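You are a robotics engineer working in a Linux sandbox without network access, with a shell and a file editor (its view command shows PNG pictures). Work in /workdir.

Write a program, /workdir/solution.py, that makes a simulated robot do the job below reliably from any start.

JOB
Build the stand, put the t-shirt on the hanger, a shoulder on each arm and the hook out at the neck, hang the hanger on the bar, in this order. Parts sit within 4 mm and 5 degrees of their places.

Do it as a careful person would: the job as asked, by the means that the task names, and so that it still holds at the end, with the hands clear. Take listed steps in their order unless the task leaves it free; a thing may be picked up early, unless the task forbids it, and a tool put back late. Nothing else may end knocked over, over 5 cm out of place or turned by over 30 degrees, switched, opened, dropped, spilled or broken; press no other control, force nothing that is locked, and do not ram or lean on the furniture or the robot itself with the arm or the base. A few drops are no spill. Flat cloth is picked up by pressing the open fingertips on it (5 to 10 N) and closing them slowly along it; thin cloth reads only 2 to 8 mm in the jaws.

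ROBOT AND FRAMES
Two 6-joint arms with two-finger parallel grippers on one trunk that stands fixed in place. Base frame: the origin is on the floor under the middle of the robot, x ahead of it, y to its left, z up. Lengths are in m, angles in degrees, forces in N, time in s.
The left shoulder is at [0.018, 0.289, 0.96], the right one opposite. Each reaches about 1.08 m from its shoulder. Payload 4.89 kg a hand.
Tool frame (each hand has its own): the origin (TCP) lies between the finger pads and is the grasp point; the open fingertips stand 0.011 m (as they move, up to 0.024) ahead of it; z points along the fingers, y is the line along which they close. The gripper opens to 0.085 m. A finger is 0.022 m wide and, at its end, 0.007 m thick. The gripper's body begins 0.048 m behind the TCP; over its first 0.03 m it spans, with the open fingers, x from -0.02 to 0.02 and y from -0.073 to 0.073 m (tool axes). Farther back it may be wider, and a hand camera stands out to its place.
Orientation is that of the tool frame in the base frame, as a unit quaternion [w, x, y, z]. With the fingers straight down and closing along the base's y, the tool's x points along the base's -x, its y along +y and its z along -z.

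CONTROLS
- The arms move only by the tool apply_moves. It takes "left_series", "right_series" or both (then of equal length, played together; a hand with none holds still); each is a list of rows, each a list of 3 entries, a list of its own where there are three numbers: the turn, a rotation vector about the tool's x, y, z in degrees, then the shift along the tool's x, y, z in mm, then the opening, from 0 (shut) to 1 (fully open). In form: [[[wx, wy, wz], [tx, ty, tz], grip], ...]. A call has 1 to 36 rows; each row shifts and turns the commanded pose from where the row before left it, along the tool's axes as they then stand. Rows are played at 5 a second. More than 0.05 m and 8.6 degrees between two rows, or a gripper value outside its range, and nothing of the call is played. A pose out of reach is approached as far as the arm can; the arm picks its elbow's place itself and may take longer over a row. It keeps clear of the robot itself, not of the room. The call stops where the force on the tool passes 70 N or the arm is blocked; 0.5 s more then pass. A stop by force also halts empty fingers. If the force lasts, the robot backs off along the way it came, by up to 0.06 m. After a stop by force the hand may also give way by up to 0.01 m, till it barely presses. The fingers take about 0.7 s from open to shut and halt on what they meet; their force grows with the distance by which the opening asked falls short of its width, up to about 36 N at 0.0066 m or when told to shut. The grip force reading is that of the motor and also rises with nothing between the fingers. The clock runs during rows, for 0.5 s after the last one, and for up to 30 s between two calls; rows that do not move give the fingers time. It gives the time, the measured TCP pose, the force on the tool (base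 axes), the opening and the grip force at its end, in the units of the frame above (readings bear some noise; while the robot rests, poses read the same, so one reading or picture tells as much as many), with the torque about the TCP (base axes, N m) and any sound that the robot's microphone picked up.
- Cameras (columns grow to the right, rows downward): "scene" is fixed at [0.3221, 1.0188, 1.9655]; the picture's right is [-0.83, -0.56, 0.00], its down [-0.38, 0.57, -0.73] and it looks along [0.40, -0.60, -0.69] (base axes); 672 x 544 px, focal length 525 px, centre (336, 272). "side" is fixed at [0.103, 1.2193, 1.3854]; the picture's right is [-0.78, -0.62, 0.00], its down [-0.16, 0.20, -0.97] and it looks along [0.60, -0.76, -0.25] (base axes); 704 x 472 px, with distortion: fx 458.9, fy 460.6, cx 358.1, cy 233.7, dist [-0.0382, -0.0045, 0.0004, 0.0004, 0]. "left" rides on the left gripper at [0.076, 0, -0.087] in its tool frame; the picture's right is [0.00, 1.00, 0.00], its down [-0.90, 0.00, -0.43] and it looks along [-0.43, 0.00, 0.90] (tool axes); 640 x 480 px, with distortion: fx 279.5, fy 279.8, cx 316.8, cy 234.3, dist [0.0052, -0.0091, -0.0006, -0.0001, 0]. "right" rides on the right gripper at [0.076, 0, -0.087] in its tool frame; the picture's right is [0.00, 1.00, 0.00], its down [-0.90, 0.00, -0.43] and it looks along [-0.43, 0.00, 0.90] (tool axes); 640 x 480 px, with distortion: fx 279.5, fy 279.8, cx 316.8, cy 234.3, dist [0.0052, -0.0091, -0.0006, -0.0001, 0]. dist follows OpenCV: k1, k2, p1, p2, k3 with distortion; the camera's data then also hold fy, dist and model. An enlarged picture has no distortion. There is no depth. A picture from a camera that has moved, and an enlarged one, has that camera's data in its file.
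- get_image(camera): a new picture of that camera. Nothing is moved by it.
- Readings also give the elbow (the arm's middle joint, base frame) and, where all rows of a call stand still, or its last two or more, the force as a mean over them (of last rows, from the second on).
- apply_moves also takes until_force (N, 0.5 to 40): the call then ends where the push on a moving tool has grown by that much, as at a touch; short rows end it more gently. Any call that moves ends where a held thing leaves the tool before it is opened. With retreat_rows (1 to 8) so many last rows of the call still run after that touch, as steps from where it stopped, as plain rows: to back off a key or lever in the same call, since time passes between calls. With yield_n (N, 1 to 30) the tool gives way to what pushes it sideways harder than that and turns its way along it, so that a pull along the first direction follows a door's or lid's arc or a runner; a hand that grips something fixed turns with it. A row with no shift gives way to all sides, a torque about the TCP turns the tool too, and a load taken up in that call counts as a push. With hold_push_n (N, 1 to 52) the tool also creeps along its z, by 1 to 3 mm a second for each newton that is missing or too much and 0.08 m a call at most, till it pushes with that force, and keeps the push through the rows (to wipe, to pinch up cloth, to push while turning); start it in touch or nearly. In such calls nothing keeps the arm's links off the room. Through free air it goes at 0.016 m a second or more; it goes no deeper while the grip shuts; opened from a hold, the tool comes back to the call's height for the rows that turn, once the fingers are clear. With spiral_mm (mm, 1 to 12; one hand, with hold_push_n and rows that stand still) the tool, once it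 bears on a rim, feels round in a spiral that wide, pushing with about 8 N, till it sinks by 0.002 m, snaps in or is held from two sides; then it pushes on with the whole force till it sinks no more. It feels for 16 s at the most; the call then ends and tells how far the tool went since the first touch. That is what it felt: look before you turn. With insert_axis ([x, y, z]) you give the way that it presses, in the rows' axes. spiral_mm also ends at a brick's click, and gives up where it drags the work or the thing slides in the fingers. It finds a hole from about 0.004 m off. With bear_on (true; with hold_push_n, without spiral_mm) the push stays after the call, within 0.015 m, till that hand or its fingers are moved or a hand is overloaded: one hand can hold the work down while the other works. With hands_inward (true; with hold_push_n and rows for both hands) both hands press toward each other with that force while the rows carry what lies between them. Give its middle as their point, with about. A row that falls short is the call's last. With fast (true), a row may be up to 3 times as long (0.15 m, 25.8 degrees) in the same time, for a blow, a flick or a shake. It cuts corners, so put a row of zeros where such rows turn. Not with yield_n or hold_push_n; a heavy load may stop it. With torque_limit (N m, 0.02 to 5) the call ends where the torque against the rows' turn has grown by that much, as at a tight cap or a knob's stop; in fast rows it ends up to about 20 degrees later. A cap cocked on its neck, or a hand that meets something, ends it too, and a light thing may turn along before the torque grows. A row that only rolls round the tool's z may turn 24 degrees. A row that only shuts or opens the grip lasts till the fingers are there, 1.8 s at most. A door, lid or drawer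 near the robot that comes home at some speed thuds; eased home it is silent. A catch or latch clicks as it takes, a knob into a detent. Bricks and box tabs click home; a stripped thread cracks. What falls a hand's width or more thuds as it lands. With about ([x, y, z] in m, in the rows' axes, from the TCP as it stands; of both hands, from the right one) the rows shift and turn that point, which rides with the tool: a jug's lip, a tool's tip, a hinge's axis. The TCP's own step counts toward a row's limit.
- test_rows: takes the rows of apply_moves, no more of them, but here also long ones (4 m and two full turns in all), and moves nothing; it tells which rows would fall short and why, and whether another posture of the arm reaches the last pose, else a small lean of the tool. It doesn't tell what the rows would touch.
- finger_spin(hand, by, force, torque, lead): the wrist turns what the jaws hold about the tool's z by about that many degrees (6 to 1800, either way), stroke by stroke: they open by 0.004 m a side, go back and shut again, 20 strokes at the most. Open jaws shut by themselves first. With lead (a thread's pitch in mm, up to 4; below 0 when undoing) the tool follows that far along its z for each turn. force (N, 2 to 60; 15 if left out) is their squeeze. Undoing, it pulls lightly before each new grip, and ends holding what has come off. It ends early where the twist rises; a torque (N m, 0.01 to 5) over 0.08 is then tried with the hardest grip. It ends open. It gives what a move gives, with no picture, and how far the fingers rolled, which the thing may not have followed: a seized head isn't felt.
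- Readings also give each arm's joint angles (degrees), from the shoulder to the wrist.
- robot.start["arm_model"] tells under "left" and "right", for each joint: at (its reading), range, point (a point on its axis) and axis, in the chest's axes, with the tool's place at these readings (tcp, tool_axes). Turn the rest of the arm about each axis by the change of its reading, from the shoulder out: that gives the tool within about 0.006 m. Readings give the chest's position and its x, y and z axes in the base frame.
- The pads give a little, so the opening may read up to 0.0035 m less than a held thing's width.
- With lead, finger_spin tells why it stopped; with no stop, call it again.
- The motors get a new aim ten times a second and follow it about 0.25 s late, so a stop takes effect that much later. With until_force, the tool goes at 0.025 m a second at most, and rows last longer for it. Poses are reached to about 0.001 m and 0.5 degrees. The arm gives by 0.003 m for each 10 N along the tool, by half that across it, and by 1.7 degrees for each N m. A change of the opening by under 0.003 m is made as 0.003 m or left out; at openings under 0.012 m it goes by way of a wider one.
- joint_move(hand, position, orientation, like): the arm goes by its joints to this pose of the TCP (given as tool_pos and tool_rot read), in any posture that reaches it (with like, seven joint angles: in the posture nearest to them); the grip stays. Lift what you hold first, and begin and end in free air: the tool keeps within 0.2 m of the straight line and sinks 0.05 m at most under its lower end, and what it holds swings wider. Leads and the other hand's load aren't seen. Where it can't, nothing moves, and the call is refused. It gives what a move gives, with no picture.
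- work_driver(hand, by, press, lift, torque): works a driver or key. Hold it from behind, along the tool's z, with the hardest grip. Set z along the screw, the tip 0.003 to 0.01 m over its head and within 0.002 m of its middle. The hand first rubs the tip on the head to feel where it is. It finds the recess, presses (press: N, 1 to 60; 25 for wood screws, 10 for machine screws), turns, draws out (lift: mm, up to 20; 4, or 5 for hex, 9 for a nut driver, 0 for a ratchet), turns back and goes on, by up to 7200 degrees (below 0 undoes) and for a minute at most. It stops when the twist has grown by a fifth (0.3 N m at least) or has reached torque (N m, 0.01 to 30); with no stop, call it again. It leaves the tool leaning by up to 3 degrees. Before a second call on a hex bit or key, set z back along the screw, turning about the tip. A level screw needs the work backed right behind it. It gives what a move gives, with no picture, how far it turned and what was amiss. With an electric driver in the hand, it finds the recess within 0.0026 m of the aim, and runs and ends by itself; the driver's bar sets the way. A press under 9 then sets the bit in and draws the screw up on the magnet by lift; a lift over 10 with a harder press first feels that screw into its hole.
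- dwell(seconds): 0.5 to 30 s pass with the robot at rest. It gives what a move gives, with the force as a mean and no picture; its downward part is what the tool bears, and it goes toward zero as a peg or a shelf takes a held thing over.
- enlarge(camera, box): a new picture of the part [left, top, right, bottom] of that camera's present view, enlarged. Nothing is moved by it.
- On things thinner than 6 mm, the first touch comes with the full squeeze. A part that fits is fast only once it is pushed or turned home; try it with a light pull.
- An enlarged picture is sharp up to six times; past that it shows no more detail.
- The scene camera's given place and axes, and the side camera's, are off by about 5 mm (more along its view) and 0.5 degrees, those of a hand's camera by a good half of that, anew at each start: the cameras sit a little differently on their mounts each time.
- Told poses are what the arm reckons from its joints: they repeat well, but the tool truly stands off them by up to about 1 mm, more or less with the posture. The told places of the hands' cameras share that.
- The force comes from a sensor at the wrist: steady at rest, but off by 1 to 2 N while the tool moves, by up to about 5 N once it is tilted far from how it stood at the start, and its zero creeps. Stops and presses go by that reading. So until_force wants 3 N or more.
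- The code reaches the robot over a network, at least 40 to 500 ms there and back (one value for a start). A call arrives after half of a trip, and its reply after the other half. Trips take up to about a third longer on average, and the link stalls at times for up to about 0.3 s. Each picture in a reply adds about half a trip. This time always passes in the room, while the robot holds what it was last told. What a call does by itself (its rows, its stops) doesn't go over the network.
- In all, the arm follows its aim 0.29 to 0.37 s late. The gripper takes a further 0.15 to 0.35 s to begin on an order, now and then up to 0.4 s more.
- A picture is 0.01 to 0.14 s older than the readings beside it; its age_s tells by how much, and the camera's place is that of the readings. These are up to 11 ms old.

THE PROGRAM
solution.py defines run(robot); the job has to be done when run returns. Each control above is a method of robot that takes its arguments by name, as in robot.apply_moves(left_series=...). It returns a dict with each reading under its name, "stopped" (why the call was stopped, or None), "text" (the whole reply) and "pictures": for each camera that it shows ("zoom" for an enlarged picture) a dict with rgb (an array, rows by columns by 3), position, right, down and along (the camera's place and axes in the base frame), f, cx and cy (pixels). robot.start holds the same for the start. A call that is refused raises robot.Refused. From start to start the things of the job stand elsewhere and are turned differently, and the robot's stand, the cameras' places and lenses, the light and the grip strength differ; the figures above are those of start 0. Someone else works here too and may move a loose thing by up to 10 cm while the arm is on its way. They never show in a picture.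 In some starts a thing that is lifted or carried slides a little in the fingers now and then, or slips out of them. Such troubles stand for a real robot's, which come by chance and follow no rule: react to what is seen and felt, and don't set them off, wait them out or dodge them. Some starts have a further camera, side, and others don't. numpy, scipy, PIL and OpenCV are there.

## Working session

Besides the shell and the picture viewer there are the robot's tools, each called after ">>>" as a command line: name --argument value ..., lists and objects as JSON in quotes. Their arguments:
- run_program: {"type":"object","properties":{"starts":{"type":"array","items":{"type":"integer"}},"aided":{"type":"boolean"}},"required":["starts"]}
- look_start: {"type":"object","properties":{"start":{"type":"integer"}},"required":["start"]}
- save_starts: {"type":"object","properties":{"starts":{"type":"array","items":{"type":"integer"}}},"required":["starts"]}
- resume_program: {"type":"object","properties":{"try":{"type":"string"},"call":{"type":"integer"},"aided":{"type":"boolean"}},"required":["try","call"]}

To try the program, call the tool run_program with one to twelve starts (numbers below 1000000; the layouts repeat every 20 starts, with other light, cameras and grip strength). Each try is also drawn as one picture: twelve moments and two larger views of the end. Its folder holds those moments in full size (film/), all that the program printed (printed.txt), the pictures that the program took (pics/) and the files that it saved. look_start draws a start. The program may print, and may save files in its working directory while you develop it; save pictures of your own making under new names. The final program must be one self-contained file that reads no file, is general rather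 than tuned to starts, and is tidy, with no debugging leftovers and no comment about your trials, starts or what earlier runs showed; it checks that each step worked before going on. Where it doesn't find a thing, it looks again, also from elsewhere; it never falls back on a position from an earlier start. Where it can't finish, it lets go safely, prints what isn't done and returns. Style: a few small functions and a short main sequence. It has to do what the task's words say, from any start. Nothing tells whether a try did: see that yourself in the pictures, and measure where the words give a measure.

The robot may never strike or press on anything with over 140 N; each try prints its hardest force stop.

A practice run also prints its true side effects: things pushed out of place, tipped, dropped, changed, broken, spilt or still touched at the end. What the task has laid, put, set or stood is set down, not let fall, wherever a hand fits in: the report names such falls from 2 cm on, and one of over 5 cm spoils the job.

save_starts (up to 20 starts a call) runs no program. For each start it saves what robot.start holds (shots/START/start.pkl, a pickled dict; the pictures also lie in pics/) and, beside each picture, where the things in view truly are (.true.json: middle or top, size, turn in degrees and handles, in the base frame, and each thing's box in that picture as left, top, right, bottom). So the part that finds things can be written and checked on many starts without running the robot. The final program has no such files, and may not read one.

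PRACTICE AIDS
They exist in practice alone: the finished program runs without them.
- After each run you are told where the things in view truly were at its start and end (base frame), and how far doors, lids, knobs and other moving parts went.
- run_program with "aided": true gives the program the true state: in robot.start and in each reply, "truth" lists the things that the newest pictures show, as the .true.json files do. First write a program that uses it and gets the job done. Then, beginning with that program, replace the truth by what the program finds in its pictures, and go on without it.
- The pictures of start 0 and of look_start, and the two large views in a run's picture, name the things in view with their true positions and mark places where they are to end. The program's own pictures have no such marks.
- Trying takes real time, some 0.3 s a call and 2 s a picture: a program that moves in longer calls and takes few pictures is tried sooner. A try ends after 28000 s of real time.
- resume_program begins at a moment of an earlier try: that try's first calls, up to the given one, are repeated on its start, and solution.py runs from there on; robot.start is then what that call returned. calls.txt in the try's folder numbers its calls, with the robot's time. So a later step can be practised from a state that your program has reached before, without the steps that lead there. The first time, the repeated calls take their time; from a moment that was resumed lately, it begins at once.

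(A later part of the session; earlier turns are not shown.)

```bash
cd /workdir && for s in 20 24; do echo "=== $s"; cat runs/024_start$s/log.txt | cut -c1-220 | tail -70; done
```

```text
=== 20
[07:51:38 t=1.5] cal -1.9,-1.8,3.0 #1:0.71
[07:51:40 t=2.8] cal -1.6,-0.2,4.0 #2:0.72
[07:52:33 t=46.5] pick left tube 1.00 err [2,-1,0] y-75 t90 gap 0.0157 
[07:52:54 t=62.0]   mouth [-1.6,-1.2,-0.8] end [0.0,-0.6,0.3] 0.2deg #3:0.80 #4:0.79 #5:0.67 #6:0.68
[07:53:08 t=73.4]   pecks -9.9 
[07:53:19 t=81.2] == left tube [0,-0,-1] y93 t0 home z 0.7326 F [-0.7 -0.4  3. ]
[07:53:39 t=99.8] pick right tube 0.98 err [-0,1,0] y-74 t90 gap 0.0151 
[07:53:56 t=113.0]   mouth [1.2,-1.3,0.8] end [-0.8,0.6,2.5] 1.2deg #7:0.84 #8:0.76 #9:0.75 #10:0.77
[07:54:08 t=123.0]   pecks -10.0 
[07:54:19 t=130.8] == right tube [0,-0,-1] y-80 t180 home z 0.7339 F [-0.8  1.4 -0.9]
[07:54:37 t=149.0] pick left joiner 0.98 err [-0,-0,0] y6 t0 gap 0.0249 #11:0.70
[07:54:50 t=158.9]   mouth [0.1,-0.9,-1.9] end [0.2,0.1,-0.3] 0.1deg #12:0.75 #13:0.73 #14:0.89 #15:0.78
[07:55:02 t=169.5]   pecks -9.5 
[07:55:11 t=176.5] == left joiner [0,-0,0] y40 t0 home z 1.0320 F [-0.2 -1.1  2.6]
[07:55:19 t=183.3]   not at its place: joiner [176,-207,0] y121 t0 found 0 
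[07:56:00 t=221.6] pick right joiner 0.97 err [-1,-1,0] y121 t0 gap 0.0249 #16:0.71
[07:56:12 t=229.4]   mouth [-0.6,-0.1,-1.4] end [0.2,0.9,-0.1] 0.5deg #17:0.75 #18:0.70 #19:0.87 #20:0.84
[07:56:24 t=238.8]   pecks -9.9 
[07:56:35 t=246.0] == right joiner [0,-0,0] y117 t0 home z 1.0320 F [-0.4  0.3 -0.2]
[07:56:50 t=261.8] pick right tube 0.96 err [0,0,0] y-75 t90 gap 0.0157 
[07:57:37 t=298.3]   mouth [-0.1,-0.7,-0.6] end [1.8,0.1,-1.0] 1.1deg #21:0.90 #22:0.75 #23:0.65 #24:0.66
[07:57:50 t=309.2]   pecks -9.6 
[07:58:02 t=316.1] == left tube [-1,-0,0] y-11 t180 home z 1.0739 F [-0.7 -0.5  3.4]
[07:58:20 t=333.1] pick right tube 0.94 err [-0,1,0] y-75 t90 gap 0.0151 
[07:58:39 t=346.4]   mouth [0.0,-0.3,0.5] end [0.7,-0.7,1.4] 0.3deg #25:0.91 #26:0.82 #27:0.67 #28:0.86
[07:58:52 t=355.8]   pecks -11.2 
[07:59:04 t=363.1] == right tube [-2,1,0] y-80 t180 home z 1.0748 F [ 0.1  0.1 -0.1]
[07:59:23 t=382.5] pick right hook 0.92 err [-1,-0,-0] y-121 t2 gap 0.0267 
[08:00:02 t=414.9]   mouth [-16.0,-4.1,1.8] end [0.2,-0.7,0.1] 3.5deg #29:0.57 #30:0.64 #31:0.59 #32:0.65
[08:00:33 t=439.8]   pecks -2.1,-2.3,-9.8 
[08:01:22 t=466.9]    stop None ['heard: thud'] home z 1.1027 F [-4.8 -2.3 13. ]
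[08:01:24 t=468.3] == left hook [72,-47,389] y-165 t2 
[08:01:38 t=482.0] pick left hook 0.90 err [1,-2,-0] y107 t2 gap 0.0267 
[08:02:15 t=511.6]   mouth [-0.8,1.8,-0.8] end [-1.5,0.8,0.6] 1.7deg #33:0.53 #34:0.78 #35:0.59 #36:0.66
[08:02:25 t=521.0]   pecks -9.8 
[08:02:55 t=543.1] == right hook [1,1,3] y-94 t6 home z 1.1069 F [-0.7  0.2 -0.2]
[08:03:11 t=558.5] pick right head 0.89 err [0,-0,0] y61 t0 gap 0.0249 
[08:03:55 t=590.5]   mouth [29.6,-0.2,-1.8] end [0.1,-1.0,-0.8] 0.3deg #37:0.67 #38:0.65 #39:0.72 #40:0.73
[08:04:11 t=601.9]   pecks -8.9 
[08:04:34 t=614.4] == left head [-1,-0,-1] y74 t0 home z 1.3725 F [-1.  -0.6  5.3]
[08:04:47 t=627.6] pick left head 0.97 err [-0,-1,0] y-23 t0 gap 0.0244 
[08:05:29 t=659.0]   mouth [-0.2,-2.4,-1.1] end [-0.3,-0.0,1.0] 0.3deg #41:0.77 #42:0.72 #43:0.79 #44:0.72
[08:05:41 t=669.9]   pecks -9.8 
[08:05:53 t=676.9] == right head [-1,2,-1] y-62 t0 home z 1.3731 F [ 0.1  0.4 -0.3]
[08:06:10 t=695.3] pick right bar 0.92 err [-11,-3,0] y15 t11 gap 0.0151 
[08:06:57 t=732.1]   mouth [0.8,-0.9,-0.5] end [13.7,-8.9,-3.1] 2.1deg #45:0.82 #46:0.84 #47:0.53 #48:0.61 #49:0.84 #50:0.37
[08:07:06 t=738.5]   mouth [1.6,-2.6,0.2] end [1.7,-0.3,-2.9] 0.4deg #51:0.52 #52:0.70 #53:0.84 #54:0.84
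[08:07:14 t=744.6]   pecks -9.8 
[08:08:01 t=770.9]   pecks 2.5,2.4,2.2,2.3,1.4 dT [0.02 0.01 0.12] 
[08:08:05 t=773.8] !! the part does not go in; trying again 
[08:09:05 t=817.8] !! the bar is not seen where it should be; trying again #55:0.55 #56:0.55 #57:0.58 #58:0.57 #59:0.82 #60:0.47
[08:10:09 t=864.4]    stop None ['heard: thud'] #61:0.49 #62:0.50
[08:10:25 t=876.0] !! the bar is not seen where it should be; trying again #63:0.52 #64:0.60 #65:0.83 #66:0.48
[08:11:37 t=928.3] !! the bar is not seen where it should be; trying again #67:0.50 #68:0.50 #69:0.48 #70:0.55 #71:0.73 #72:0.46
[08:11:37 t=928.3] !! GAVE UP the bar is not seen where it should be 
[08:11:59 t=945.9] end base[857,92,751]y-96t0 tube[876,291,1240]y-21t180 hook[835,-133,1117]y-94t7 tube[837,-108,1240]y-83t180 head[877,291,1409]y74t0 bar[653,500,1101]y180t79 
=== 24
[07:51:08 t=1.6] cal 3.3,-2.8,-6.5 #1:0.74
[07:51:11 t=3.3] cal 1.1,1.9,5.8 #2:0.73
[07:52:10 t=47.4] pick right tube 0.96 err [-0,-2,0] y-73 t90 gap 0.0156 
[07:52:50 t=79.1]   mouth [-0.8,-1.8,0.5] end [1.0,0.1,1.8] 1.3deg #3:0.77 #4:0.74 #5:0.61 #6:0.67
[07:53:03 t=91.1]   pecks -10.0 
[07:53:15 t=99.9] == left tube [0,-1,0] y-15 t180 home z 0.7335 F [1.9 0.7 1.1]
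[07:53:33 t=118.6] pick right tube 0.95 err [-1,-1,0] y-73 t90 gap 0.0156 
[07:53:53 t=133.6]   mouth [3.9,1.3,0.6] end [1.2,1.9,1.2] 0.0deg #7:0.83 #8:0.76 #9:0.77 #10:0.68
[07:54:06 t=145.7]   pecks -9.8 
[07:54:18 t=154.1] == right tube [1,2,-1] y-83 t180 home z 0.7342 F [1.1 0.1 3. ]
[07:54:34 t=172.2] pick left joiner 0.89 err [-0,1,0] y-144 t0 gap 0.0235 #11:0.72
[07:54:48 t=181.7]   mouth [0.2,1.2,-0.9] end [0.4,0.6,-0.2] 0.3deg #12:0.71 #13:0.60 #14:0.89 #15:0.80
[07:55:01 t=193.0]   pecks -10.2 
[07:55:12 t=200.8] == left joiner [0,-1,0] y-130 t0 home z 1.0322 F [1.8 0.4 1.8]
[07:55:29 t=218.0] pick right joiner 0.90 err [0,-1,0] y175 t0 gap 0.0233 #16:0.70
[07:55:44 t=228.2]   mouth [0.1,-2.3,-1.7] end [1.5,0.6,0.3] 0.5deg #17:0.72 #18:0.69 #19:0.88 #20:0.82
[07:56:00 t=240.5]   pecks -9.2 
[07:56:12 t=248.4] == right joiner [1,2,0] y174 t0 home z 1.0322 F [-0.1  0.1  2.4]
[07:56:28 t=265.4] pick right tube 0.96 err [-1,-1,0] y-73 t90 gap 0.0151 
[07:57:12 t=301.2]   mouth [-0.0,0.3,-0.3] end [-8.5,-18.3,-4.8] 2.4deg #21:0.90 #22:0.75 #23:0.63 #24:0.56
[07:57:25 t=312.6]   pecks -9.6 
[07:57:40 t=322.2] !! the tube finds no seat; trying again 
[07:58:30 t=354.8]   mouth [1.0,1.3,-0.0] end [9.4,18.2,6.5] 2.0deg #25:0.90 #26:0.76 #27:0.61 #28:0.59
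[07:58:44 t=366.3]   pecks -9.4 
[07:58:57 t=374.1] == left tube [1,0,0] y-12 t180 home z 1.0743 F [2.1 0.2 1. ]
[07:59:15 t=393.0] pick right tube 0.97 err [-1,-2,0] y-73 t90 gap 0.0151 
[07:59:32 t=405.8]   mouth [-0.6,-0.3,-0.0] end [1.1,2.3,1.7] 0.2deg #29:0.90 #30:0.82 #31:0.63 #32:0.83
[07:59:45 t=416.6]   pecks -10.6 
[07:59:57 t=424.1] == right tube [2,1,0] y-83 t180 home z 1.0744 F [0.  0.1 3.2]
[08:00:16 t=445.6] pick left hook 0.90 err [1,2,-0] y-145 t2 gap 0.0269 
[08:00:51 t=478.9] pick right hook 0.88 err [-1,-0,-0] y-9 t2 gap 0.0269 
[08:01:29 t=509.0]   mouth [-2.0,-1.0,0.9] end [-0.8,0.7,1.0] 1.8deg #33:0.61 #34:0.47 #35:0.64 #36:0.64
[08:01:48 t=525.5]   pecks -1.2,-9.0 
[08:02:21 t=547.4] == left hook [3,-2,2] y96 t5 home z 1.1073 F [3.6 0.3 0.9]
[08:07:04 t=610.2] pick left hook 0.90 err [-2,1,-0] y-19 t2 gap 0.0269 
[08:07:07 t=612.5]    stop stopped in row 8 (left hand): the held thing left the tool; the commanded pose is now the measured one ['heard: thud'] 
[08:07:07 t=612.5] travel left to [0.6556 0.0061 1.1419] [ 20.2918  20.2345  72.4101 109.2359  78.6449 -33.348 ] at [  7.7  24.9  85.6 126.7  80.1 -31.6]: 'clock: 612.5\nleft_tool_pos: [0.739, 0.1512, 1.0081]\nleft_tool_
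[08:07:07 t=612.5] !! the left hand did not get there: stopped in row 8 (left hand): the held thing left the tool; the commanded pose is now the measured one; trying again 
[08:07:54 t=656.3] pick left hook 0.91 err [-1,-1,-0] y21 t2 gap 0.0269 
[08:08:27 t=684.4]   mouth [0.3,-1.5,-1.5] end [0.0,0.1,0.4] 2.6deg #37:0.52 #38:0.67 #39:0.51 #40:0.66
[08:08:39 t=695.4]   pecks -10.2 
[08:09:09 t=717.1] == right hook [-0,2,2] y-87 t6 home z 1.1076 F [-1.1  2.9  6.9]
[08:09:25 t=733.3] pick right head 0.82 err [2,1,0] y-86 t0 gap 0.0247 
[08:10:07 t=765.2]   mouth [0.8,2.1,-0.4] end [-0.4,-0.6,0.7] 0.3deg #41:0.77 #42:0.59 #43:0.74 #44:0.69
[08:10:21 t=777.0]   pecks -11.0 
[08:10:32 t=784.9] == left head [0,-2,-1] y-68 t0 home z 1.3728 F [3.6 0.  1.5]
[08:10:46 t=801.0] pick left head 0.80 err [2,0,0] y136 t0 gap 0.0245 
[08:11:28 t=833.4]   mouth [1.1,-2.8,-1.2] end [-4.3,0.2,-0.6] 0.8deg #45:0.77 #46:0.70 #47:0.76 #48:0.59
[08:12:09 t=864.8]   pecks -0.1,0.0,-0.2,-0.2,0.0 
[08:12:11 t=866.3] !! the part does not go in; trying again 
[08:13:04 t=904.8]   mouth [1.0,-2.9,-1.2] end [4.1,0.3,1.0] 0.7deg #49:0.78 #50:0.71 #51:0.77 #52:0.73
[08:13:18 t=916.6]   pecks -11.0 
[08:13:32 t=924.2] == right head [-0,3,-1] y120 t0 home z 1.3729 F [-0.9  1.2  7.1]
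[08:14:15 t=964.9] pick right bar 0.92 err [-11,-5,0] y17 t10 gap 0.0151 
[08:14:59 t=999.5]   mouth [-0.9,2.1,-0.5] end [23.0,-12.7,-4.2] 3.1deg #53:0.81 #54:0.83 #55:0.56 #56:0.67 #57:0.84 #58:0.45
[08:15:08 t=1006.7]   mouth [1.0,-2.6,-0.2] end [1.9,0.6,-3.8] 0.7deg #59:0.61 #60:0.58 #61:0.82 #62:0.82
[08:15:16 t=1013.7]   pecks -9.5 
[08:16:08 t=1043.8]   pecks 2.1,1.9,1.8,2.1,2.1 dT [ 0.    0.05 -0.07] 
[08:16:11 t=1047.0] !! the part does not go in; trying again 
[08:17:08 t=1087.4]   mouth [-0.0,1.8,-0.1] end [7.2,-10.8,-6.8] 2.8deg #63:0.44 #64:0.54 #65:0.52 #66:0.59 #67:0.81 #68:0.49
[08:17:19 t=1097.1] !! the bar is not seen where it should be; trying again #69:0.63 #70:0.63 #71:0.10 #72:0.44
[08:18:14 t=1137.9]    stop stopped in row 19 (left hand): the held thing left the tool; the commanded pose is now the measured one ['heard: thud'] 
[08:18:14 t=1137.9] travel left to [0.6408 0.1603 1.2768] [ 14.8277   1.9429 111.915  192.4673  97.5068 -86.6731] at [ 13.8   1.3 112.  190.8  97.5 -85.5]: 'clock: 1137.9\nleft_tool_pos: [0.6435, 0.1715, 1.275]\nleft_too
[08:18:14 t=1137.9] !! the left hand did not get there: stopped in row 19 (left hand): the held thing left the tool; the commanded pose is now the measured one; trying again 
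[08:18:22 t=1144.3]    stop None ['heard: thud, thud, thud'] 
[08:21:15 t=1319.8] !! no bar is to be had; trying again 
[08:21:15 t=1319.8] !! GAVE UP no bar is to be had 
[08:21:17 t=1319.8] end base[903,53,751]y-90t0 tube[902,254,1240]y-14t180 hook[905,-172,1117]y-91t7 head[905,-148,1409]y115t0 tube[905,-147,1240]y-82t180 hook[900,279,1118]y94t6 head[903,255,1409]y-70t0 
```

```bash
cd /workdir && for s in 26 59; do echo "=== $s"; cat runs/024_start$s/log.txt | cut -c11-230 | tail -75; done
```

```text
=== 26
t=1.8] cal 3.9,0.9,-1.6 #1:0.75
t=3.8] cal 1.7,0.0,-6.1 #2:0.74
t=46.7] pick right tube 0.99 err [-1,2,0] y-92 t90 gap 0.0155 
t=79.6]   mouth [9.3,-2.2,-1.1] end [0.1,1.1,1.9] 0.5deg #3:0.81 #4:0.75 #5:0.69 #6:0.70
t=111.7]   pecks 1.8,1.9,1.7,1.6,1.7 
t=113.3] !! the part does not go in; trying again 
t=149.0]   mouth [9.0,-2.5,-1.0] end [-0.4,-0.6,-0.3] 0.2deg #7:0.79 #8:0.73 #9:0.68 #10:0.71
t=161.3]   pecks -10.5 
t=170.4] == left tube [0,-1,0] y-18 t180 home z 0.7330 F [-0.9 -2.  -1. ]
t=190.9] pick right tube 1.00 err [-0,2,0] y-92 t90 gap 0.0155 
t=208.7]   mouth [1.9,-0.9,-2.9] end [-1.9,0.0,-1.3] 1.2deg #11:0.80 #12:0.68 #13:0.75 #14:0.81
t=242.7]   pecks -0.0,1.2,-0.7,-0.7,1.1 
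t=244.4] !! the part does not go in; trying again 
t=282.9]   mouth [1.6,-0.9,-3.1] end [-0.5,-1.4,-0.5] 0.1deg #15:0.80 #16:0.69 #17:0.73 #18:0.80
t=295.7]   pecks -9.5 
t=308.8] == right tube [-3,1,-1] y-92 t180 home z 0.7300 F [-0.6 -1.   2.1]
t=328.6] pick left joiner 0.96 err [-3,1,0] y95 t0 gap 0.0248 #19:0.72
t=338.5]   mouth [-0.4,-0.4,-2.9] end [0.9,-1.0,-1.3] 0.0deg #20:0.74 #21:0.69 #22:0.88 #23:0.82
t=349.9]   pecks -9.5 
t=358.0] == left joiner [0,-1,0] y121 t0 home z 1.0305 F [-1.  -1.2  0.1]
t=366.1]   not at its place: joiner [128,-632,-26] y134 t0 found 0 
t=399.5]   not at its place: joiner [11,-23,-26] y134 t0 found 1 #24:0.65
t=413.5] pick right joiner 0.88 err [-1,-0,0] y134 t0 gap 0.0233 #25:0.73
t=424.1]   mouth [2.0,-1.6,-3.2] end [1.4,0.1,-4.6] 0.4deg #26:0.77 #27:0.68 #28:0.90 #29:0.84
t=437.1]   pecks -11.3 
t=445.5] == right joiner [-3,2,0] y124 t0 home z 1.0296 F [-0.7 -0.6  1.7]
t=462.5] pick right tube 0.99 err [-0,2,0] y-92 t90 gap 0.0152 
t=497.1]   mouth [0.1,0.4,-0.4] end [-0.1,1.2,0.9] 1.7deg #30:0.91 #31:0.81 #32:0.64 #33:0.69
t=508.4]   pecks -10.1 
t=516.7] == left tube [0,-1,0] y-19 t180 home z 1.0743 F [-1.5 -2.1 -0.8]
t=537.7] pick right tube 0.99 err [-1,1,0] y-92 t90 gap 0.0152 
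t=553.8]   mouth [2.2,-0.3,-2.8] end [0.6,1.1,-1.2] 0.4deg #34:0.91 #35:0.81 #36:0.65 #37:0.84
t=566.2]   pecks -10.9 
t=574.6] == right tube [-2,1,0] y-92 t180 home z 1.0712 F [-1.  -0.3  1.8]
t=592.5] pick right hook 0.95 err [0,-1,-0] y-164 t2 gap 0.0266 
t=625.5]   mouth [-19.1,-11.4,3.5] end [-0.8,-0.8,1.3] 2.9deg #38:0.55 #39:0.60 #40:0.59 #41:0.66
t=637.5]   pecks -10.2 
t=667.5]    stop None ['heard: thud'] home z 1.1070 F [-9.6 -5.1  1.1]
t=669.2]    stop None ['heard: thud, thud'] 
t=669.2] == left hook [253,-102,389] y-161 t2 
t=688.9] pick left hook 0.68 err [2,1,-0] y-161 t2 gap 0.0266 
t=691.9]    stop stopped in row 10 (left hand): the held thing left the tool; the commanded pose is now the measured one ['heard: thud'] 
t=691.9] travel left to [0.6561 0.006  1.1406] [ 20.2905  20.2844  72.558  109.5058  78.6623 -32.9299] at [ 13.2  27.3  74.2 106.7  80.8 -77. ]: 'clock: 691.9\nleft_tool_pos: [0.702, 0.0918, 1.0305]\nleft_tool_rot: [0.08
t=691.9] !! the left hand did not get there: stopped in row 10 (left hand): the held thing left the tool; the commanded pose is now the measured one; trying again 
t=862.6] !! no hook is to be had; trying again 
t=1045.7] !! no hook is to be had; trying again 
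t=1225.6] !! no hook is to be had; trying again 
t=1225.6] !! GAVE UP no hook is to be had 
t=1225.6] end base[948,-68,751]y-85t0 tube[916,124,1240]y-32t177 tube[965,-267,1240]y-92t180 
=== 59
t=1.4] cal -1.7,0.7,-0.3 #1:0.73
t=2.5] cal -1.9,1.2,6.1 #2:0.69
t=43.9] pick right tube 0.95 err [-1,2,0] y-107 t90 gap 0.0156 
t=73.8]   mouth [3.2,-1.0,-2.1] end [1.6,0.5,1.2] 1.1deg #3:0.75 #4:0.72 #5:0.60 #6:0.64
t=83.9]   pecks -11.1 
t=91.4] == left tube [-1,-0,0] y-48 t180 home z 0.7311 F [ 0.  -1.7  1.7]
t=109.1] pick right tube 0.94 err [-1,2,0] y-107 t90 gap 0.0153 
t=126.0] !! the tube is not seen where it should be; trying again #7:0.86 #8:0.74 #9:0.72 #10:0.76
t=167.3]   not at its place: tube [-0,0,0] y50 t90 found 0 
t=206.7] pick right tube 0.94 err [-1,2,0] y-107 t90 gap 0.0153 
t=222.8] !! the tube is not seen where it should be; trying again #11:0.87 #12:0.73 #13:0.74 #14:0.73
t=280.1] pick right tube 0.75 err [-12,-1,0] y-75 t90 gap 0.0156 
t=297.0]   mouth [10.4,-2.4,0.1] end [3.6,-5.4,-8.9] 0.9deg #15:0.86 #16:0.72 #17:0.70 #18:0.82
t=307.8]   pecks -9.6 
t=315.1] == right tube [1,-2,-1] y111 t0 home z 0.7337 F [ 0.  -1.8  0.1]
t=333.3] pick left joiner 0.90 err [-1,0,0] y-12 t0 gap 0.0249 #19:0.75 #20:0.27
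t=346.4]   mouth [1.2,-0.9,-3.0] end [1.4,-1.0,-2.0] 0.2deg #21:0.76 #22:0.68 #23:0.88 #24:0.78
t=356.0]   pecks -9.7 
t=362.5] == left joiner [-1,-0,0] y20 t0 home z 1.0305 F [ 0.3 -1.3  0.5]
t=379.1] pick right joiner 0.79 err [-38,-159,0] y-112 t0 gap 0.0201 #25:0.46
t=379.1] !! the right hand missed the joiner; trying again 
t=446.2]   not at its place: joiner [12,-16,-26] y-112 t0 found 1 #26:0.70
t=457.5] pick right joiner 0.95 err [-1,-0,0] y-112 t0 gap 0.0237 #27:0.68
t=467.0]   mouth [-1.8,2.5,-2.5] end [0.4,-0.2,-1.0] 0.7deg #28:0.74 #29:0.72 #30:0.85 #31:0.85
t=477.9]   pecks -9.6 
t=484.4] == right joiner [1,-1,0] y-107 t0 home z 1.0307 F [-1.6 -1.2  0.7]
t=492.4]   not at its place: tube [-47,35,0] y50 t90 found 0 
t=527.6] pick right tube 0.96 err [-2,2,0] y-107 t90 gap 0.0153 
t=561.4]   mouth [1.4,0.6,-1.5] end [2.1,0.4,1.3] 0.1deg #32:0.89 #33:0.73 #34:0.66 #35:0.61
t=571.8]   pecks -10.8 
t=578.7] == left tube [-2,-0,0] y-49 t180 home z 1.0721 F [ 0.5 -1.1  0.4]
t=709.9] !! no tube is to be had; trying again 
t=863.0] !! no tube is to be had; trying again 
t=1022.3] !! no tube is to be had; trying again 
t=1181.3] !! no tube is to be had; trying again 
t=1181.3] !! GAVE UP no tube is to be had 
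t=1181.3] end base[939,-61,751]y-91t0 tube[943,140,1240]y-49t180 
```

```bash
cd /workdir && cat src/i_stand.py
```

```text
# ---------------------------------------------------------------- building the stand

class Joint:
    """Where a part goes on a post: the heights of the mouth that it enters and of its seat, and the mouth's shape."""

    def __init__(self, kind, mouth, seat, shape):
        self.kind, self.mouth, self.seat, self.shape = kind, mouth, seat, shape


TUBE_END = [rod(-0.04, 0, 0.008)]
JOINTS = [Joint('tube', SOCKET_TOP, 0.732, [rod(0, 0.0001, 0.00845), rod(-0.03, 0, 0.0143)]),
          Joint('joiner', 1.067, 1.032, TUBE_END),
          Joint('tube', 1.108, 1.073, [rod(0, 0.0001, 0.00845), rod(-0.04, 0, 0.0125)]),
          Joint('hook', 1.408, 1.108, TUBE_END),
          Joint('head', 1.408, 1.372, TUBE_END)]
BAR_JOINT = Joint('bar', 1.444, 1.415, [rod(-0.029, 0, 0.004), rod(-0.072, -0.029, 0.0125)])
KNOB_JOINT = Joint('knob', 1.444, 1.431, [rod(-0.013, 0, 0.004), rod(-0.029, -0.013, 0.0135), rod(-0.072, -0.029, 0.0125)])
HOVER, BAR_HEIGHT = 0.022, 1.423
BAR_GIVE = 0.008  # how far the bar's far eye gives in the grip for each N m
PECKS = [0 * X] + [0.0018 * heading(a) for a in (0, 180, 90, 270)]


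def on_post(rig, hand, height):
    return np.r_[rig.sockets[hand][:2], height]


def seatings(rig, hand, joint, G):
    """(ease, pose at the mouth) of the ways in which a hand can seat a part that it holds by grip G."""
    room = Room(rig, hand, gap=0.045, load=NOTHING, beside=NOTHING, without=[hand, 'bar'])
    mouth = on_post(rig, hand, joint.mouth)
    if joint.kind in ROUND:
        yaws = [outward(hand, mouth) - SIDE[hand] * yaw for yaw in (0, -12, 12, -25, 25, -40, 40)]
    else:
        yaws = [yaw_of(rig.sockets[hand] - rig.sockets[OTHER[hand]])]
    for yaw in yaws:
        P = frame(mouth - (0.2 * heading(yaw) if joint is BAR_JOINT else 0), turn(Z, yaw))
        if (ease := room.ease(shifted(P @ G, 0.025 * Z), shifted(P @ G, (joint.seat - joint.mouth) * Z))) > 0:
            yield ease, P


def easiest(ways):
    """The first of (ease, ...) tuples with room to spare, else the easiest; (0,) if there is none."""
    return choose(iter_chain(ways, [(0.0,)]), lambda way: way[0] + 1e-9, '')


def passing(rig, giver, joint, G):
    taker = OTHER[giver]
    wanted = (G2 for G2 in side_grips(joint.kind, taker) if easiest(seatings(rig, taker, joint, G2))[0] > 0.3)
    return easiest(meetings(rig, giver, joint.kind, G, wanted))


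def plans(rig, joint, server):
    """(ease, hand, part, part pose, grip) of the ways to get a part into the server's hand."""
    for hand in (server, OTHER[server]):
        onward = {}
        for part in sorted((p for p in rig.loose if p.kind == joint.kind), key=lambda p: -p.middle[1] * (1 if p.kind == 'tube' else SIDE[hand])):
            for ease, P, G in pickups(rig, part, hand):
                key = G.round(3).tobytes()
                if key not in onward:
                    onward[key] = (easiest(seatings(rig, hand, joint, G)) if hand == server else passing(rig, hand, joint, G))[0]
                yield min(ease, onward[key] + 0.01 * ease), hand, part, P, G


def fetch(rig, joint, server):
    """Picks up a part for the joint, after a fresh look at it; returns the hand that has it."""
    seen = []
    for attempt in range(7):
        ease, *plan = easiest(plans(rig, joint, server))
        if ease:
            hand, part, P, G = plan
            park(rig, OTHER[hand])
            if part in seen and np.linalg.norm(part.middle - looked) < 0.025:
                pick(rig, hand, part, P, G)
                return hand
            looked, seen = part.middle, inspect(rig, hand, part)
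        if not ease or not seen:
            survey(rig, attempt)
    raise Failed(f'no {joint.kind} is to be had')


def bring(rig, joint, server):
    """Gets a part into the server's hand, held so that it can be seated; returns its pose at the mouth."""
    for _ in range(5):
        hand = next((h for h in HANDS if holds(rig, h)), None) or fetch(rig, joint, server)
        G = np.linalg.inv(rig.held[hand].pose)
        ease, *poses = easiest(seatings(rig, hand, joint, G))
        if hand == server and ease:
            return poses[0]
        ease, *poses = passing(rig, hand, joint, G) if hand != server else (0,)
        if ease:
            hand_over(rig, hand, *poses)
        else:
            set_down(rig, hand)
    raise Failed(f'the {server} hand gets no good hold of the {joint.kind}')


def two_views(rig, hand, point):
    """Pictures of a point from two sides: by the other hand's camera, and by this hand's if it shows the point."""
    other, own = OTHER[hand], camera_at(rig, hand, rig.pose(hand))
    pics = [zoom_on(rig, hand, point, 0.15)] if in_view(own, point - 0.02 * Z) and in_view(own, point + 0.02 * Z) else []

    def likeness(way):
        return max([0.62] + [tool(point, *way)[:3, 2] @ unit(point - pic['position']) for pic in pics])

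    while len(pics) < 2:
        ways = sorted(product(np.array([60, 70, 50, 40, 30, 20, 10]) * SIDE[hand], (102, 80, 65, 52)), key=likeness)
        views = [(distance, *way, SIDE[other] * roll, off)
                 for way in ways if likeness(way) < 0.9 for distance, roll, off in product((0.3, 0.4), (0, 45, 90), (25, 12))]
        pics.append(look_at(rig, other, point, 0.17, views))
    return pics


def compare(rig, hand, post, joint, end, play=0.014):
    """The poses of a post's mouth and of the held part's end above it. Both come from the same pictures, whose errors cancel."""
    mouth, lean = on_post(rig, post, joint.mouth), 0.012 + 0.05 * (joint.mouth - SOCKET_TOP)
    pics = two_views(rig, hand, mouth + HOVER / 2 * Z)
    return (locate(pics, frame(mouth), joint.shape, [lean, lean, 0.003], f'top of the {post} post')[:3, 3],
            locate(pics, end, ENDS[joint.kind], [play, 0.014, 0.012], joint.kind))


def forward(T):
    return heading(yaw_of(T[:3, 2]))


@contextmanager
def hovering(rig, hand, P):
    """Brings the held part from the front to just above the pose P, and draws the hand back afterwards."""
    T = shifted(P, HOVER * Z) @ np.linalg.inv(rig.held[hand].pose)
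    park(rig, OTHER[hand])
    travel(rig, hand, shifted(T, -0.07 * forward(T)))
    try:
        if not holds(rig, hand) or rig.go(hand, T, step=0.02):
            raise Failed('the part slipped')
        yield
    finally:
        rig.go(hand, shifted(rig.pose(hand), -0.07 * forward(T)), step=0.025)


def feel_in(place, depth=0.01):
    """Pecks round a mouth till the part goes in. `place` moves it by an offset from there and returns its height."""
    for spot in PECKS:
        place(spot + 0.004 * Z, step=0.01)
        if place(spot - depth * Z, step=0.0012, options=dict(until_force=4)) < -0.62 * depth:
            return spot
        place(spot + 0.004 * Z, step=0.01)
    place(0.025 * Z, step=0.01)
    raise Failed('the part does not go in')


def placer(rig, hand, P):
    G = np.linalg.inv(rig.held[hand].pose)

    def place(offset, **how):
        rig.go(hand, shifted(P, offset) @ G, **how)
        return (rig.pose(hand) @ np.linalg.inv(G))[2, 3] - P[2, 3]

    return place


def slide_home(rig, hand, place, way):
    """Lowers a part along `way` till it bears on its seat, and opens the jaws."""
    for force in (6, 14):
        place(way + 0.006 * Z, step=0.004, options=dict(until_force=force))
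        above = place(way - 0.012 * Z, step=0.0012, options=dict(until_force=force)) - way[2]
        if above < 0.005 or not holds(rig, hand):
            break
    if holds(rig, hand) and not -0.01 < above < 0.02:
        place(HOVER * Z, step=0.01)
        raise Failed(f'the {rig.held[hand].kind} finds no seat')
    let_go(rig, hand)


def press_on(rig, hand, goal):
    """Presses toward a pose, harder each time; tells whether something snapped home."""
    for force in (32, 18):
        rig.go(hand, goal, step=0.001, options=dict(until_force=force))
        if 'snap' in rig.now['text']:
            return True
    return False


def press_from_above(rig, hand, top):
    """Presses on a knob with the side of the shut fingers."""
    T = tool(top + 0.011 * Z, yaw_of(rig.pose(hand)[:3, 2]), 90)
    rig.go(hand, shifted(T, 0.015 * Z - 0.07 * T[:3, 2]), rest=2, grips={hand: 0})
    rig.go(hand, shifted(T, 0.015 * Z))
    done = press_on(rig, hand, shifted(T, -0.016 * Z))
    rig.go(hand, [shifted(T, 0.02 * Z), shifted(T, 0.02 * Z - 0.07 * T[:3, 2])], step=0.02)
    return done


def enter(rig, hand, joint, P):
    """Starts the hovering part in its mouth; returns its pose there."""
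    mouth, end = compare(rig, hand, hand, joint, held_pose(rig, hand))
    park(rig, OTHER[hand])
    rig.held[hand] = Part(joint.kind, np.linalg.inv(rig.pose(hand)) @ end)
    P = frame(mouth, P[:3, :3])
    placer(rig, hand, P)(HOVER * Z, step=0.02)
    return shifted(P, feel_in(placer(rig, hand, P), 0.006 if joint is KNOB_JOINT else 0.01))


def mount(rig, hand, joint):
    """Puts one part on a post."""
    P = bring(rig, joint, hand)
    with hovering(rig, hand, P):
        P = enter(rig, hand, joint, P)
        if joint.mouth == SOCKET_TOP:
            rig.sockets[hand] = np.r_[P[:2, 3], SOCKET_TOP]
        way = on_post(rig, hand, P[2, 3] + joint.seat - joint.mouth) - P[:3, 3]
        slide_home(rig, hand, placer(rig, hand, P), way)
    if joint.kind == 'hook':
        rig.fixed[hand, 'hook'] = Part('hook', shifted(P, way)).balls()
    raise_post(rig, hand, max(rig.fixed[hand][-1, 2], joint.seat + max(b[2] for _, b, _ in SOLIDS[joint.kind])))


def mount_knob(rig, hand):
    P = bring(rig, KNOB_JOINT, hand)
    with hovering(rig, hand, P):
        P = enter(rig, hand, KNOB_JOINT, P)
        done = press_on(rig, hand, shifted(rig.pose(hand), -0.02 * Z))
        let_go(rig, hand)
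    if not done and not press_from_above(rig, hand, P[:3, 3] + 0.018 * Z):
        print(f'the {hand} knob did not click')
    raise_post(rig, hand, KNOB_JOINT.seat + 0.031)


def bar_between(left, right, up=Z):
    """The pose of the bar whose eyes are in line with two points, with the left eye's foot on the first."""
    along = unit(left - right)
    across = unit(np.cross(up, along))
    return frame(left - 0.2 * along, np.column_stack([along, across, np.cross(along, across)]))


def measure_bar(rig):
    """Finds where along it the left hand holds the bar, and how its eyes are rolled."""
    travel(rig, 'left', frame(MEETING_PLACE + 0.15 * Z, turn(Z, 90)) @ np.linalg.inv(rig.held['left'].pose))
    eye = held_pose(rig, 'left') @ frame(0.2 * X)
    pic = zoom_on(rig, 'left', placed(eye, 0.008 * Z), 0.11)
    for play in (0.025, 0.002):
        _, eye = edge_fit([pic], eye, ENDS['bar'], np.diag([play, 0.005, 0.002]) @ eye[:3, :3].T, [14 * eye[:3, 0]])
    rig.held['left'] = Part('bar', np.linalg.inv(rig.pose('left')) @ eye @ frame(-0.2 * X))


def far_eye_placer(rig, near, far):
    """As `placer`, for the bar's right eye over the pin `far`, while its left eye rides on the other pin at `near`."""
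    G, free = np.linalg.inv(rig.held['left'].pose), rig.torque('left')

    def place(offset, **how):
        left, right = near + min(offset[2] + 0.01, 0) * Z, far + offset
        rig.go('left', bar_between(right + 0.4 * unit(left - right), right) @ G, swing=0.3, **how)
        borne = (free - rig.torque('left')) @ unit(np.cross(left - right, Z))
        return placed(rig.pose('left') @ np.linalg.inv(G), -0.2 * X)[2] - far[2] + max(borne, 0) * BAR_GIVE

    return place


def mount_bar(rig):
    """Puts the bar's left eye on its pin, then the right one, and lowers the bar."""
    P = bring(rig, BAR_JOINT, 'left')
    measure_bar(rig)
    with hovering(rig, 'left', P @ frame(0.004 * Z, turn(Y, 1.2))):
        bar = held_pose(rig, 'left')
        (near, left), (far, right) = (compare(rig, 'left', post, BAR_JOINT, bar @ frame(0.2 * SIDE[post] * X), 0.03) for post in HANDS)
        rig.held['left'] = Part('bar', np.linalg.inv(rig.pose('left')) @ bar_between(left[:3, 3], right[:3, 3], left[:3, 2] + right[:3, 2]))
        place = placer(rig, 'left', bar_between(near, far + 0.016 * Z))
        place(HOVER * Z, step=0.02, swing=1.5)
        near = near + feel_in(place) - 0.01 * Z
        try:
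            lower = far_eye_placer(rig, near, far)
            slide_home(rig, 'left', lower, feel_in(lower, 0.007) + (BAR_JOINT.seat - BAR_JOINT.mouth) * Z)
        except Failed:
            place(HOVER * Z, step=0.01, swing=1.5)
            raise
    rig.fixed['bar'] = chain(*(on_post(rig, h, BAR_HEIGHT) for h in HANDS), 0.02)


def persist(rig, step, *args):
    """Tries a step up to four times, with a new look at the table after each failure."""
    for attempt in range(4):
        try:
            if attempt:
                survey(rig, attempt)
            return step(rig, *args)
        except Failed as trouble:
            print(f'{trouble}; trying again')
            last = trouble
    raise last


def build_stand(rig):
    for hand in HANDS:
        calibrate(rig, hand)
    survey(rig)
    for joint, hand in product(JOINTS, HANDS):
        persist(rig, mount, hand, joint)
    persist(rig, mount_bar)
    for hand in HANDS:
        persist(rig, mount_knob, hand)
```

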